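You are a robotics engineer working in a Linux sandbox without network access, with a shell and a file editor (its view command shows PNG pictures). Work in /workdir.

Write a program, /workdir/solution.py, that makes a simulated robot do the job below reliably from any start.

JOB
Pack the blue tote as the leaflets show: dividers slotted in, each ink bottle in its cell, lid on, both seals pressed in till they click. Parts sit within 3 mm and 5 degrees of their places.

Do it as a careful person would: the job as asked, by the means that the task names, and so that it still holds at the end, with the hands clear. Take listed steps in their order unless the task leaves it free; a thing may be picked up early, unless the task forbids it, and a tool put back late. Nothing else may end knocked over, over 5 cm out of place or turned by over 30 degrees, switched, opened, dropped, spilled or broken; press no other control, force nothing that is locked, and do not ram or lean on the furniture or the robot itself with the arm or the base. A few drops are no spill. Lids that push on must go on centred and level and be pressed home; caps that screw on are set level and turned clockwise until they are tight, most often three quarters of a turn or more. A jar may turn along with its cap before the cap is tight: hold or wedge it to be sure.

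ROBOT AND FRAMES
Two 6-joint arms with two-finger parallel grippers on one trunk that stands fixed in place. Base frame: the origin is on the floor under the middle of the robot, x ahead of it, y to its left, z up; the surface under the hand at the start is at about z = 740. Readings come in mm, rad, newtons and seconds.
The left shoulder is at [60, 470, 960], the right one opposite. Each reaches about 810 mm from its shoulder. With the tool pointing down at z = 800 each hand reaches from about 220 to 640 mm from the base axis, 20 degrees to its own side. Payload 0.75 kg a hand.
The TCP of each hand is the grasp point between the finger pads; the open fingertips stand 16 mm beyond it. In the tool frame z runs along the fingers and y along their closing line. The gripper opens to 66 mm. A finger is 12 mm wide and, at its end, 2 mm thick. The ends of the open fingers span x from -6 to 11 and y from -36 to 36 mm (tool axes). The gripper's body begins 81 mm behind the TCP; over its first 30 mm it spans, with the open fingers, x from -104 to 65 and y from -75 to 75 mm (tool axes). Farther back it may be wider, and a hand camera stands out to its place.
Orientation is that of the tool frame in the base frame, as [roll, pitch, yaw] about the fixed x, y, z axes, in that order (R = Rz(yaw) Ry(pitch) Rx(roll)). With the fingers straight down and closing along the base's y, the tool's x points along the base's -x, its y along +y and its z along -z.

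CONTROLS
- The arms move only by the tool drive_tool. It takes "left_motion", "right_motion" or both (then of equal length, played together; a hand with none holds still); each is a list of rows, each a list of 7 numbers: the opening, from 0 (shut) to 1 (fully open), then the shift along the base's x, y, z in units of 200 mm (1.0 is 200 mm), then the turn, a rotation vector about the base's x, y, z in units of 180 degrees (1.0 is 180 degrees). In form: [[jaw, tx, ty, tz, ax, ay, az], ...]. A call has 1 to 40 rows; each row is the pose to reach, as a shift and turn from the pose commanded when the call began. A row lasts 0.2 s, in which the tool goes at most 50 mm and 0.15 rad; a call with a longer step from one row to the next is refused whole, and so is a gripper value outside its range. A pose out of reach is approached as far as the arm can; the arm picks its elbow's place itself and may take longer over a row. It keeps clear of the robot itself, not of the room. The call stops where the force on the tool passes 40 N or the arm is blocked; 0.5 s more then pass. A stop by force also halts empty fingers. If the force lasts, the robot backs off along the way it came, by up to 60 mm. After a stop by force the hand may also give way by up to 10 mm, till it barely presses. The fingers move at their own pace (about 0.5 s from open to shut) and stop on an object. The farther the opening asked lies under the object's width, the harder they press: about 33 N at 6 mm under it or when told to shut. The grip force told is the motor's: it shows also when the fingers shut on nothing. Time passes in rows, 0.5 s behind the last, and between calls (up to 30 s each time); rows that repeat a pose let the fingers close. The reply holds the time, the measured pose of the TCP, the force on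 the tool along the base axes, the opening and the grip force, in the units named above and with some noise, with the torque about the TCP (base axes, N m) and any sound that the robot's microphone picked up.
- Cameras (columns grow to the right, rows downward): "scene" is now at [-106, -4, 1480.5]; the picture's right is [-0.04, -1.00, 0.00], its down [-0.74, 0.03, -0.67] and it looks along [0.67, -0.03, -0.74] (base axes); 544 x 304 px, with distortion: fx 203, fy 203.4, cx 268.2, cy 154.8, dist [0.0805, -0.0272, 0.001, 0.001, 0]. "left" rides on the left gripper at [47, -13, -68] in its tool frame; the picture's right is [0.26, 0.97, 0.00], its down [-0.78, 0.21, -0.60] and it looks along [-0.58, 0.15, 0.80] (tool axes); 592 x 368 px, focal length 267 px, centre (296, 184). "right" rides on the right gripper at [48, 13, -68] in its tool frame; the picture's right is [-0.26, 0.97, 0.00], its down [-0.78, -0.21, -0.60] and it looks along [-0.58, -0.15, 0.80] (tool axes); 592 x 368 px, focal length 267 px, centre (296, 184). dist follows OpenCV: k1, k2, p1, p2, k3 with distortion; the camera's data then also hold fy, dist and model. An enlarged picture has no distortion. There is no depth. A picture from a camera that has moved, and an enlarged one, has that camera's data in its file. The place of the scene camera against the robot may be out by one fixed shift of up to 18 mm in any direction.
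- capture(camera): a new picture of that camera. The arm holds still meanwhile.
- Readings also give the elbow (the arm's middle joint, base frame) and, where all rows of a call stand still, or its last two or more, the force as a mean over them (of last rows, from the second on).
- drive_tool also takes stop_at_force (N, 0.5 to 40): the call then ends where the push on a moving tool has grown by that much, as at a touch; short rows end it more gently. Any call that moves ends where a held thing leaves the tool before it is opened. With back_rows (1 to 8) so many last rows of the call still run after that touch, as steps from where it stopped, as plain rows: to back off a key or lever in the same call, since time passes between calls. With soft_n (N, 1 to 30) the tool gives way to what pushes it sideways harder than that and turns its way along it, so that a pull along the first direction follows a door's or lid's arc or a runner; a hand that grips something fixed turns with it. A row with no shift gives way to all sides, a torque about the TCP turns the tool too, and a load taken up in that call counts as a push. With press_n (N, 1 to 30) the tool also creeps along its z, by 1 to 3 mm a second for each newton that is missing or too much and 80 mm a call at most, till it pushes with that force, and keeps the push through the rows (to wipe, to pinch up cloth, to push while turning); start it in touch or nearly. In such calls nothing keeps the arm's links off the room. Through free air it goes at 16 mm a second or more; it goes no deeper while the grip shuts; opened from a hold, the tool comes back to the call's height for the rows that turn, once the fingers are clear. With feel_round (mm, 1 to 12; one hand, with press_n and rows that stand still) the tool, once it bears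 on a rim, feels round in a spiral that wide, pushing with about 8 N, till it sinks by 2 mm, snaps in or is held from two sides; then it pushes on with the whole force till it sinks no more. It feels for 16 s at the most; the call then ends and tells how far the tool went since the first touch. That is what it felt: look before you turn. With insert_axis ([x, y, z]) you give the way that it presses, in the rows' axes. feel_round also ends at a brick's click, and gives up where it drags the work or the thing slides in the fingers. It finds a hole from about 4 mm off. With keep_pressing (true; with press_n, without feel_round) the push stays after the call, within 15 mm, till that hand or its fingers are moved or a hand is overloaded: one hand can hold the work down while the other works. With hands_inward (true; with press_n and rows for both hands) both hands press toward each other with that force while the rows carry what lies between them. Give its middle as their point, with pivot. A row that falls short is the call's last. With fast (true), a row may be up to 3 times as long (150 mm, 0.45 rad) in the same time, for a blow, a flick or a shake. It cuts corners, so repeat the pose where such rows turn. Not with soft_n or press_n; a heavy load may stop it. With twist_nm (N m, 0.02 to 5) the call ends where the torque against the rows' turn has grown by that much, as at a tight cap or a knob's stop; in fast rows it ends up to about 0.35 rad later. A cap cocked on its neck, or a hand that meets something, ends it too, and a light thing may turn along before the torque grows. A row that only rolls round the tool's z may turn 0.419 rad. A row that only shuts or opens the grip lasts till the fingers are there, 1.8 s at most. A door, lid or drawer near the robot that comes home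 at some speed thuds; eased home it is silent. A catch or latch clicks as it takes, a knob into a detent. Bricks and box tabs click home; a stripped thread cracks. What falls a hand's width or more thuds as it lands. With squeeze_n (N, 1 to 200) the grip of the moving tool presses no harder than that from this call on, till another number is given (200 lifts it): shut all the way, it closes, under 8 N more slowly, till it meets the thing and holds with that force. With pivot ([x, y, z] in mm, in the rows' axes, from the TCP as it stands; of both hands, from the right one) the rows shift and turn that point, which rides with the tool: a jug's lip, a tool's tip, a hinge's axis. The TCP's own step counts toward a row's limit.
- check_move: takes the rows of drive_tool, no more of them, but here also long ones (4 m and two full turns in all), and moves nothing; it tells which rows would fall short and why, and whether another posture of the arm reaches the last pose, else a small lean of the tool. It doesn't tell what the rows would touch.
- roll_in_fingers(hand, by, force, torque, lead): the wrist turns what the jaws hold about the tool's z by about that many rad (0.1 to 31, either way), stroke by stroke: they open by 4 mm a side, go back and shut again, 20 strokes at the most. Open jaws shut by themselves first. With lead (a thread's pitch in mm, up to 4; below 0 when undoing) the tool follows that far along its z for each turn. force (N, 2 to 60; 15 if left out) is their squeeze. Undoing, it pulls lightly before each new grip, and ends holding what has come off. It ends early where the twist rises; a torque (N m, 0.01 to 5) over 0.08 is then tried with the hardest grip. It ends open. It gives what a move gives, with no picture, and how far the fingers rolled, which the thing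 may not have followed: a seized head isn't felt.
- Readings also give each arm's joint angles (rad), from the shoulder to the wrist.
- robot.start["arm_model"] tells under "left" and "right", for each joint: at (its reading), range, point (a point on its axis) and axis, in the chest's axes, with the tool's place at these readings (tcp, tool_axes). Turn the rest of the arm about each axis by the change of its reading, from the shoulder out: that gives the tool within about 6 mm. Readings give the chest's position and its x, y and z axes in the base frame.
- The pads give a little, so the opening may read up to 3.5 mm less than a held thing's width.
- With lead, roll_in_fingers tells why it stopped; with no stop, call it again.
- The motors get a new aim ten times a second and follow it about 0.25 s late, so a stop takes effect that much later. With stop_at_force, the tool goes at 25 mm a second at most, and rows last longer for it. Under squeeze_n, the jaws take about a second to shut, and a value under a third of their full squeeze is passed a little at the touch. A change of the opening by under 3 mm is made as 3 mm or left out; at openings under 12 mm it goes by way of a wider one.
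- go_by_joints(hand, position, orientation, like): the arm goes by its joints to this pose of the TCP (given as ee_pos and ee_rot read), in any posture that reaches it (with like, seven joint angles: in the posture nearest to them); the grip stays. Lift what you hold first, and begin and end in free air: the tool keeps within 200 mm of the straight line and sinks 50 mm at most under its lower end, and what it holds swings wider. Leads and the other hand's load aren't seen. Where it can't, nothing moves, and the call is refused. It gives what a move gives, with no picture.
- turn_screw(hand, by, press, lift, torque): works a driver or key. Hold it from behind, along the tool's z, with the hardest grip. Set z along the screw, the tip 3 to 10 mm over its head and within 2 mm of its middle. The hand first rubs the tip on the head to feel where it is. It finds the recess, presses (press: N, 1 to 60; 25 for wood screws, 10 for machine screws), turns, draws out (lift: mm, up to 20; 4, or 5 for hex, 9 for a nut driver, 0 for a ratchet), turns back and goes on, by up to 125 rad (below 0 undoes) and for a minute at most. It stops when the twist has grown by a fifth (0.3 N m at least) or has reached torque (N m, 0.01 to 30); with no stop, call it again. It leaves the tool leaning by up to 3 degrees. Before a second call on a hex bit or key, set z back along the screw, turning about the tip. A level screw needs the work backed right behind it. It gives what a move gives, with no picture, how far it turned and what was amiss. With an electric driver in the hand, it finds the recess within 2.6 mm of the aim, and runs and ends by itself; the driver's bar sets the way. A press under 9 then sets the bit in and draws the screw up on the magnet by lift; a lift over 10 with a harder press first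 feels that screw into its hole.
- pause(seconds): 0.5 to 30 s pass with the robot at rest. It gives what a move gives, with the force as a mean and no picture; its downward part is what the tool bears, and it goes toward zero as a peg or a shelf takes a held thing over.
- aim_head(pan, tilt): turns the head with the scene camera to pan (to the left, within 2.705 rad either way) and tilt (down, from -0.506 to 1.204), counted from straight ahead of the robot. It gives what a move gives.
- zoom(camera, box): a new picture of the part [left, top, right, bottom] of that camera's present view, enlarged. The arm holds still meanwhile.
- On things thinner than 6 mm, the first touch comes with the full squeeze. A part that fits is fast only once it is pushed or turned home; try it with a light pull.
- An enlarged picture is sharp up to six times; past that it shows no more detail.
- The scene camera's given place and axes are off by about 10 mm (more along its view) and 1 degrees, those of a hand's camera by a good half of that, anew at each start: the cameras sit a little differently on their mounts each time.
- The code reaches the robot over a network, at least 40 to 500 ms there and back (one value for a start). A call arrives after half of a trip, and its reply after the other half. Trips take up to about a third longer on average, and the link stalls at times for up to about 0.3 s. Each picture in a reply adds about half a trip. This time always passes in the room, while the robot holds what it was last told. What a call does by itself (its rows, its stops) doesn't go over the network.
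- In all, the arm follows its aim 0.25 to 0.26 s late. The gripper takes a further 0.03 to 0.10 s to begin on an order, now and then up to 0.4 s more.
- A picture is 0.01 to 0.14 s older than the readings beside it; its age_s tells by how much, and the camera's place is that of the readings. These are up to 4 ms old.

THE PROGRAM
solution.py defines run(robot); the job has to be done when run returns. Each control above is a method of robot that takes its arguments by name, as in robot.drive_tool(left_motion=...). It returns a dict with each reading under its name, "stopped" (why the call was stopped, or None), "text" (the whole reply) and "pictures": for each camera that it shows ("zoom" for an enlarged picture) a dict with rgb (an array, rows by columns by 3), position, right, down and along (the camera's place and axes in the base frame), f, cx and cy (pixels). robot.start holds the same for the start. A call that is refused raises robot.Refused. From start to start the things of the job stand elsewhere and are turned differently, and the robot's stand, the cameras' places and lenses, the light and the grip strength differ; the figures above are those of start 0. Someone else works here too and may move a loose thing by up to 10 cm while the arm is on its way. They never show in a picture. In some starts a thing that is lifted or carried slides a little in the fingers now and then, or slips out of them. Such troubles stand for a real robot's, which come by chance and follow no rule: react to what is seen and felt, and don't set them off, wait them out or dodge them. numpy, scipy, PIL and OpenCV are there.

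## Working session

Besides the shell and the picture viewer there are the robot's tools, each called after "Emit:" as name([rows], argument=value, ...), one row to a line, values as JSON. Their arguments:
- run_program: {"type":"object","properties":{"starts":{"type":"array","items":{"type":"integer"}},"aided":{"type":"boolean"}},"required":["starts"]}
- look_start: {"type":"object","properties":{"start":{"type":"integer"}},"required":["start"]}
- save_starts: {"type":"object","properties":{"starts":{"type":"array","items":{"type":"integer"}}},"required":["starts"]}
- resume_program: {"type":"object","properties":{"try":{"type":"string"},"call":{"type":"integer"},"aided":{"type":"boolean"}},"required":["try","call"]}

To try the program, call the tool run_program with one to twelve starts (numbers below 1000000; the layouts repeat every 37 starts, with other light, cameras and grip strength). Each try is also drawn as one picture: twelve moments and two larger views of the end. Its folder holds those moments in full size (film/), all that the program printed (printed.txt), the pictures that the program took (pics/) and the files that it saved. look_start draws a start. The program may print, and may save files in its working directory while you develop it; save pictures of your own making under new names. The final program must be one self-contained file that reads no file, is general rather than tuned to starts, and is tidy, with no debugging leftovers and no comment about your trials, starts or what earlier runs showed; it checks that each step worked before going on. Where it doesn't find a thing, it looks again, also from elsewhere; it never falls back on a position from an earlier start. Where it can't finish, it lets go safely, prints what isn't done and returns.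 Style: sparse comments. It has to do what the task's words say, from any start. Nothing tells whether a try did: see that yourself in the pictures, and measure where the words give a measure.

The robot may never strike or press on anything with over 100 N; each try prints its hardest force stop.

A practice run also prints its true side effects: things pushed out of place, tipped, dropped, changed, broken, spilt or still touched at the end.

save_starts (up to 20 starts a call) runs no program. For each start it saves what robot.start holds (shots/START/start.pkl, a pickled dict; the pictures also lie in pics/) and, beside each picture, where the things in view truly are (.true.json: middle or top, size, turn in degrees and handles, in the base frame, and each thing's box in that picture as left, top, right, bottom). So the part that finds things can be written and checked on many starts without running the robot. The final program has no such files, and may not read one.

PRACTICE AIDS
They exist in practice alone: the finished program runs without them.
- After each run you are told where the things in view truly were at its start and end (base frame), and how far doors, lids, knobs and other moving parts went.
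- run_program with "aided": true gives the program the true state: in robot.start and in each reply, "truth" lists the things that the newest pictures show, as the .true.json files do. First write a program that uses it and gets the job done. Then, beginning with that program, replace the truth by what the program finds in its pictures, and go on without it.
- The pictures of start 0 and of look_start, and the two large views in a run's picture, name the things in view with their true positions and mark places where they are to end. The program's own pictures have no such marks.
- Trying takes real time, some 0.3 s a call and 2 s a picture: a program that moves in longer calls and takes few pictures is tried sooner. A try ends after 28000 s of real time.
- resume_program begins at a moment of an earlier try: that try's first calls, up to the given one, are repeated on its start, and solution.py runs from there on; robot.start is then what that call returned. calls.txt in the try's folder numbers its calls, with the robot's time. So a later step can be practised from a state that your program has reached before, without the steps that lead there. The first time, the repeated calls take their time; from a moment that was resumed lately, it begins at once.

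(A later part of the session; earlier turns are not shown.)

View /workdir/dev/m.png

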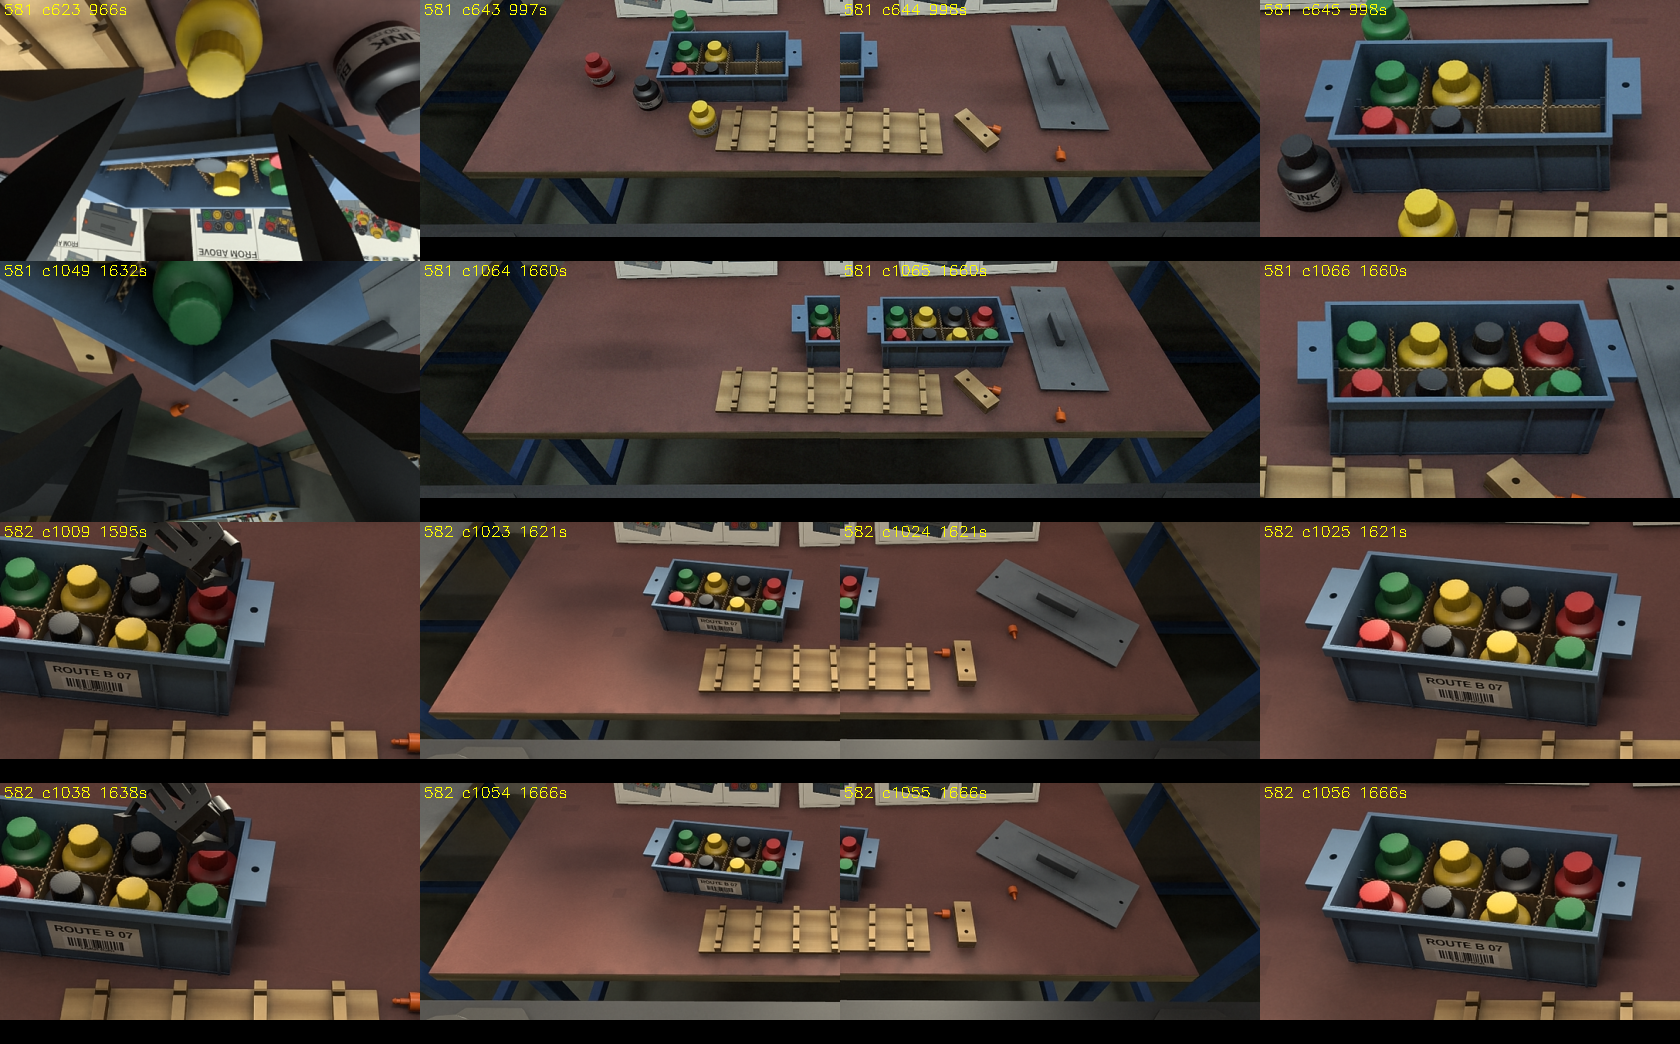

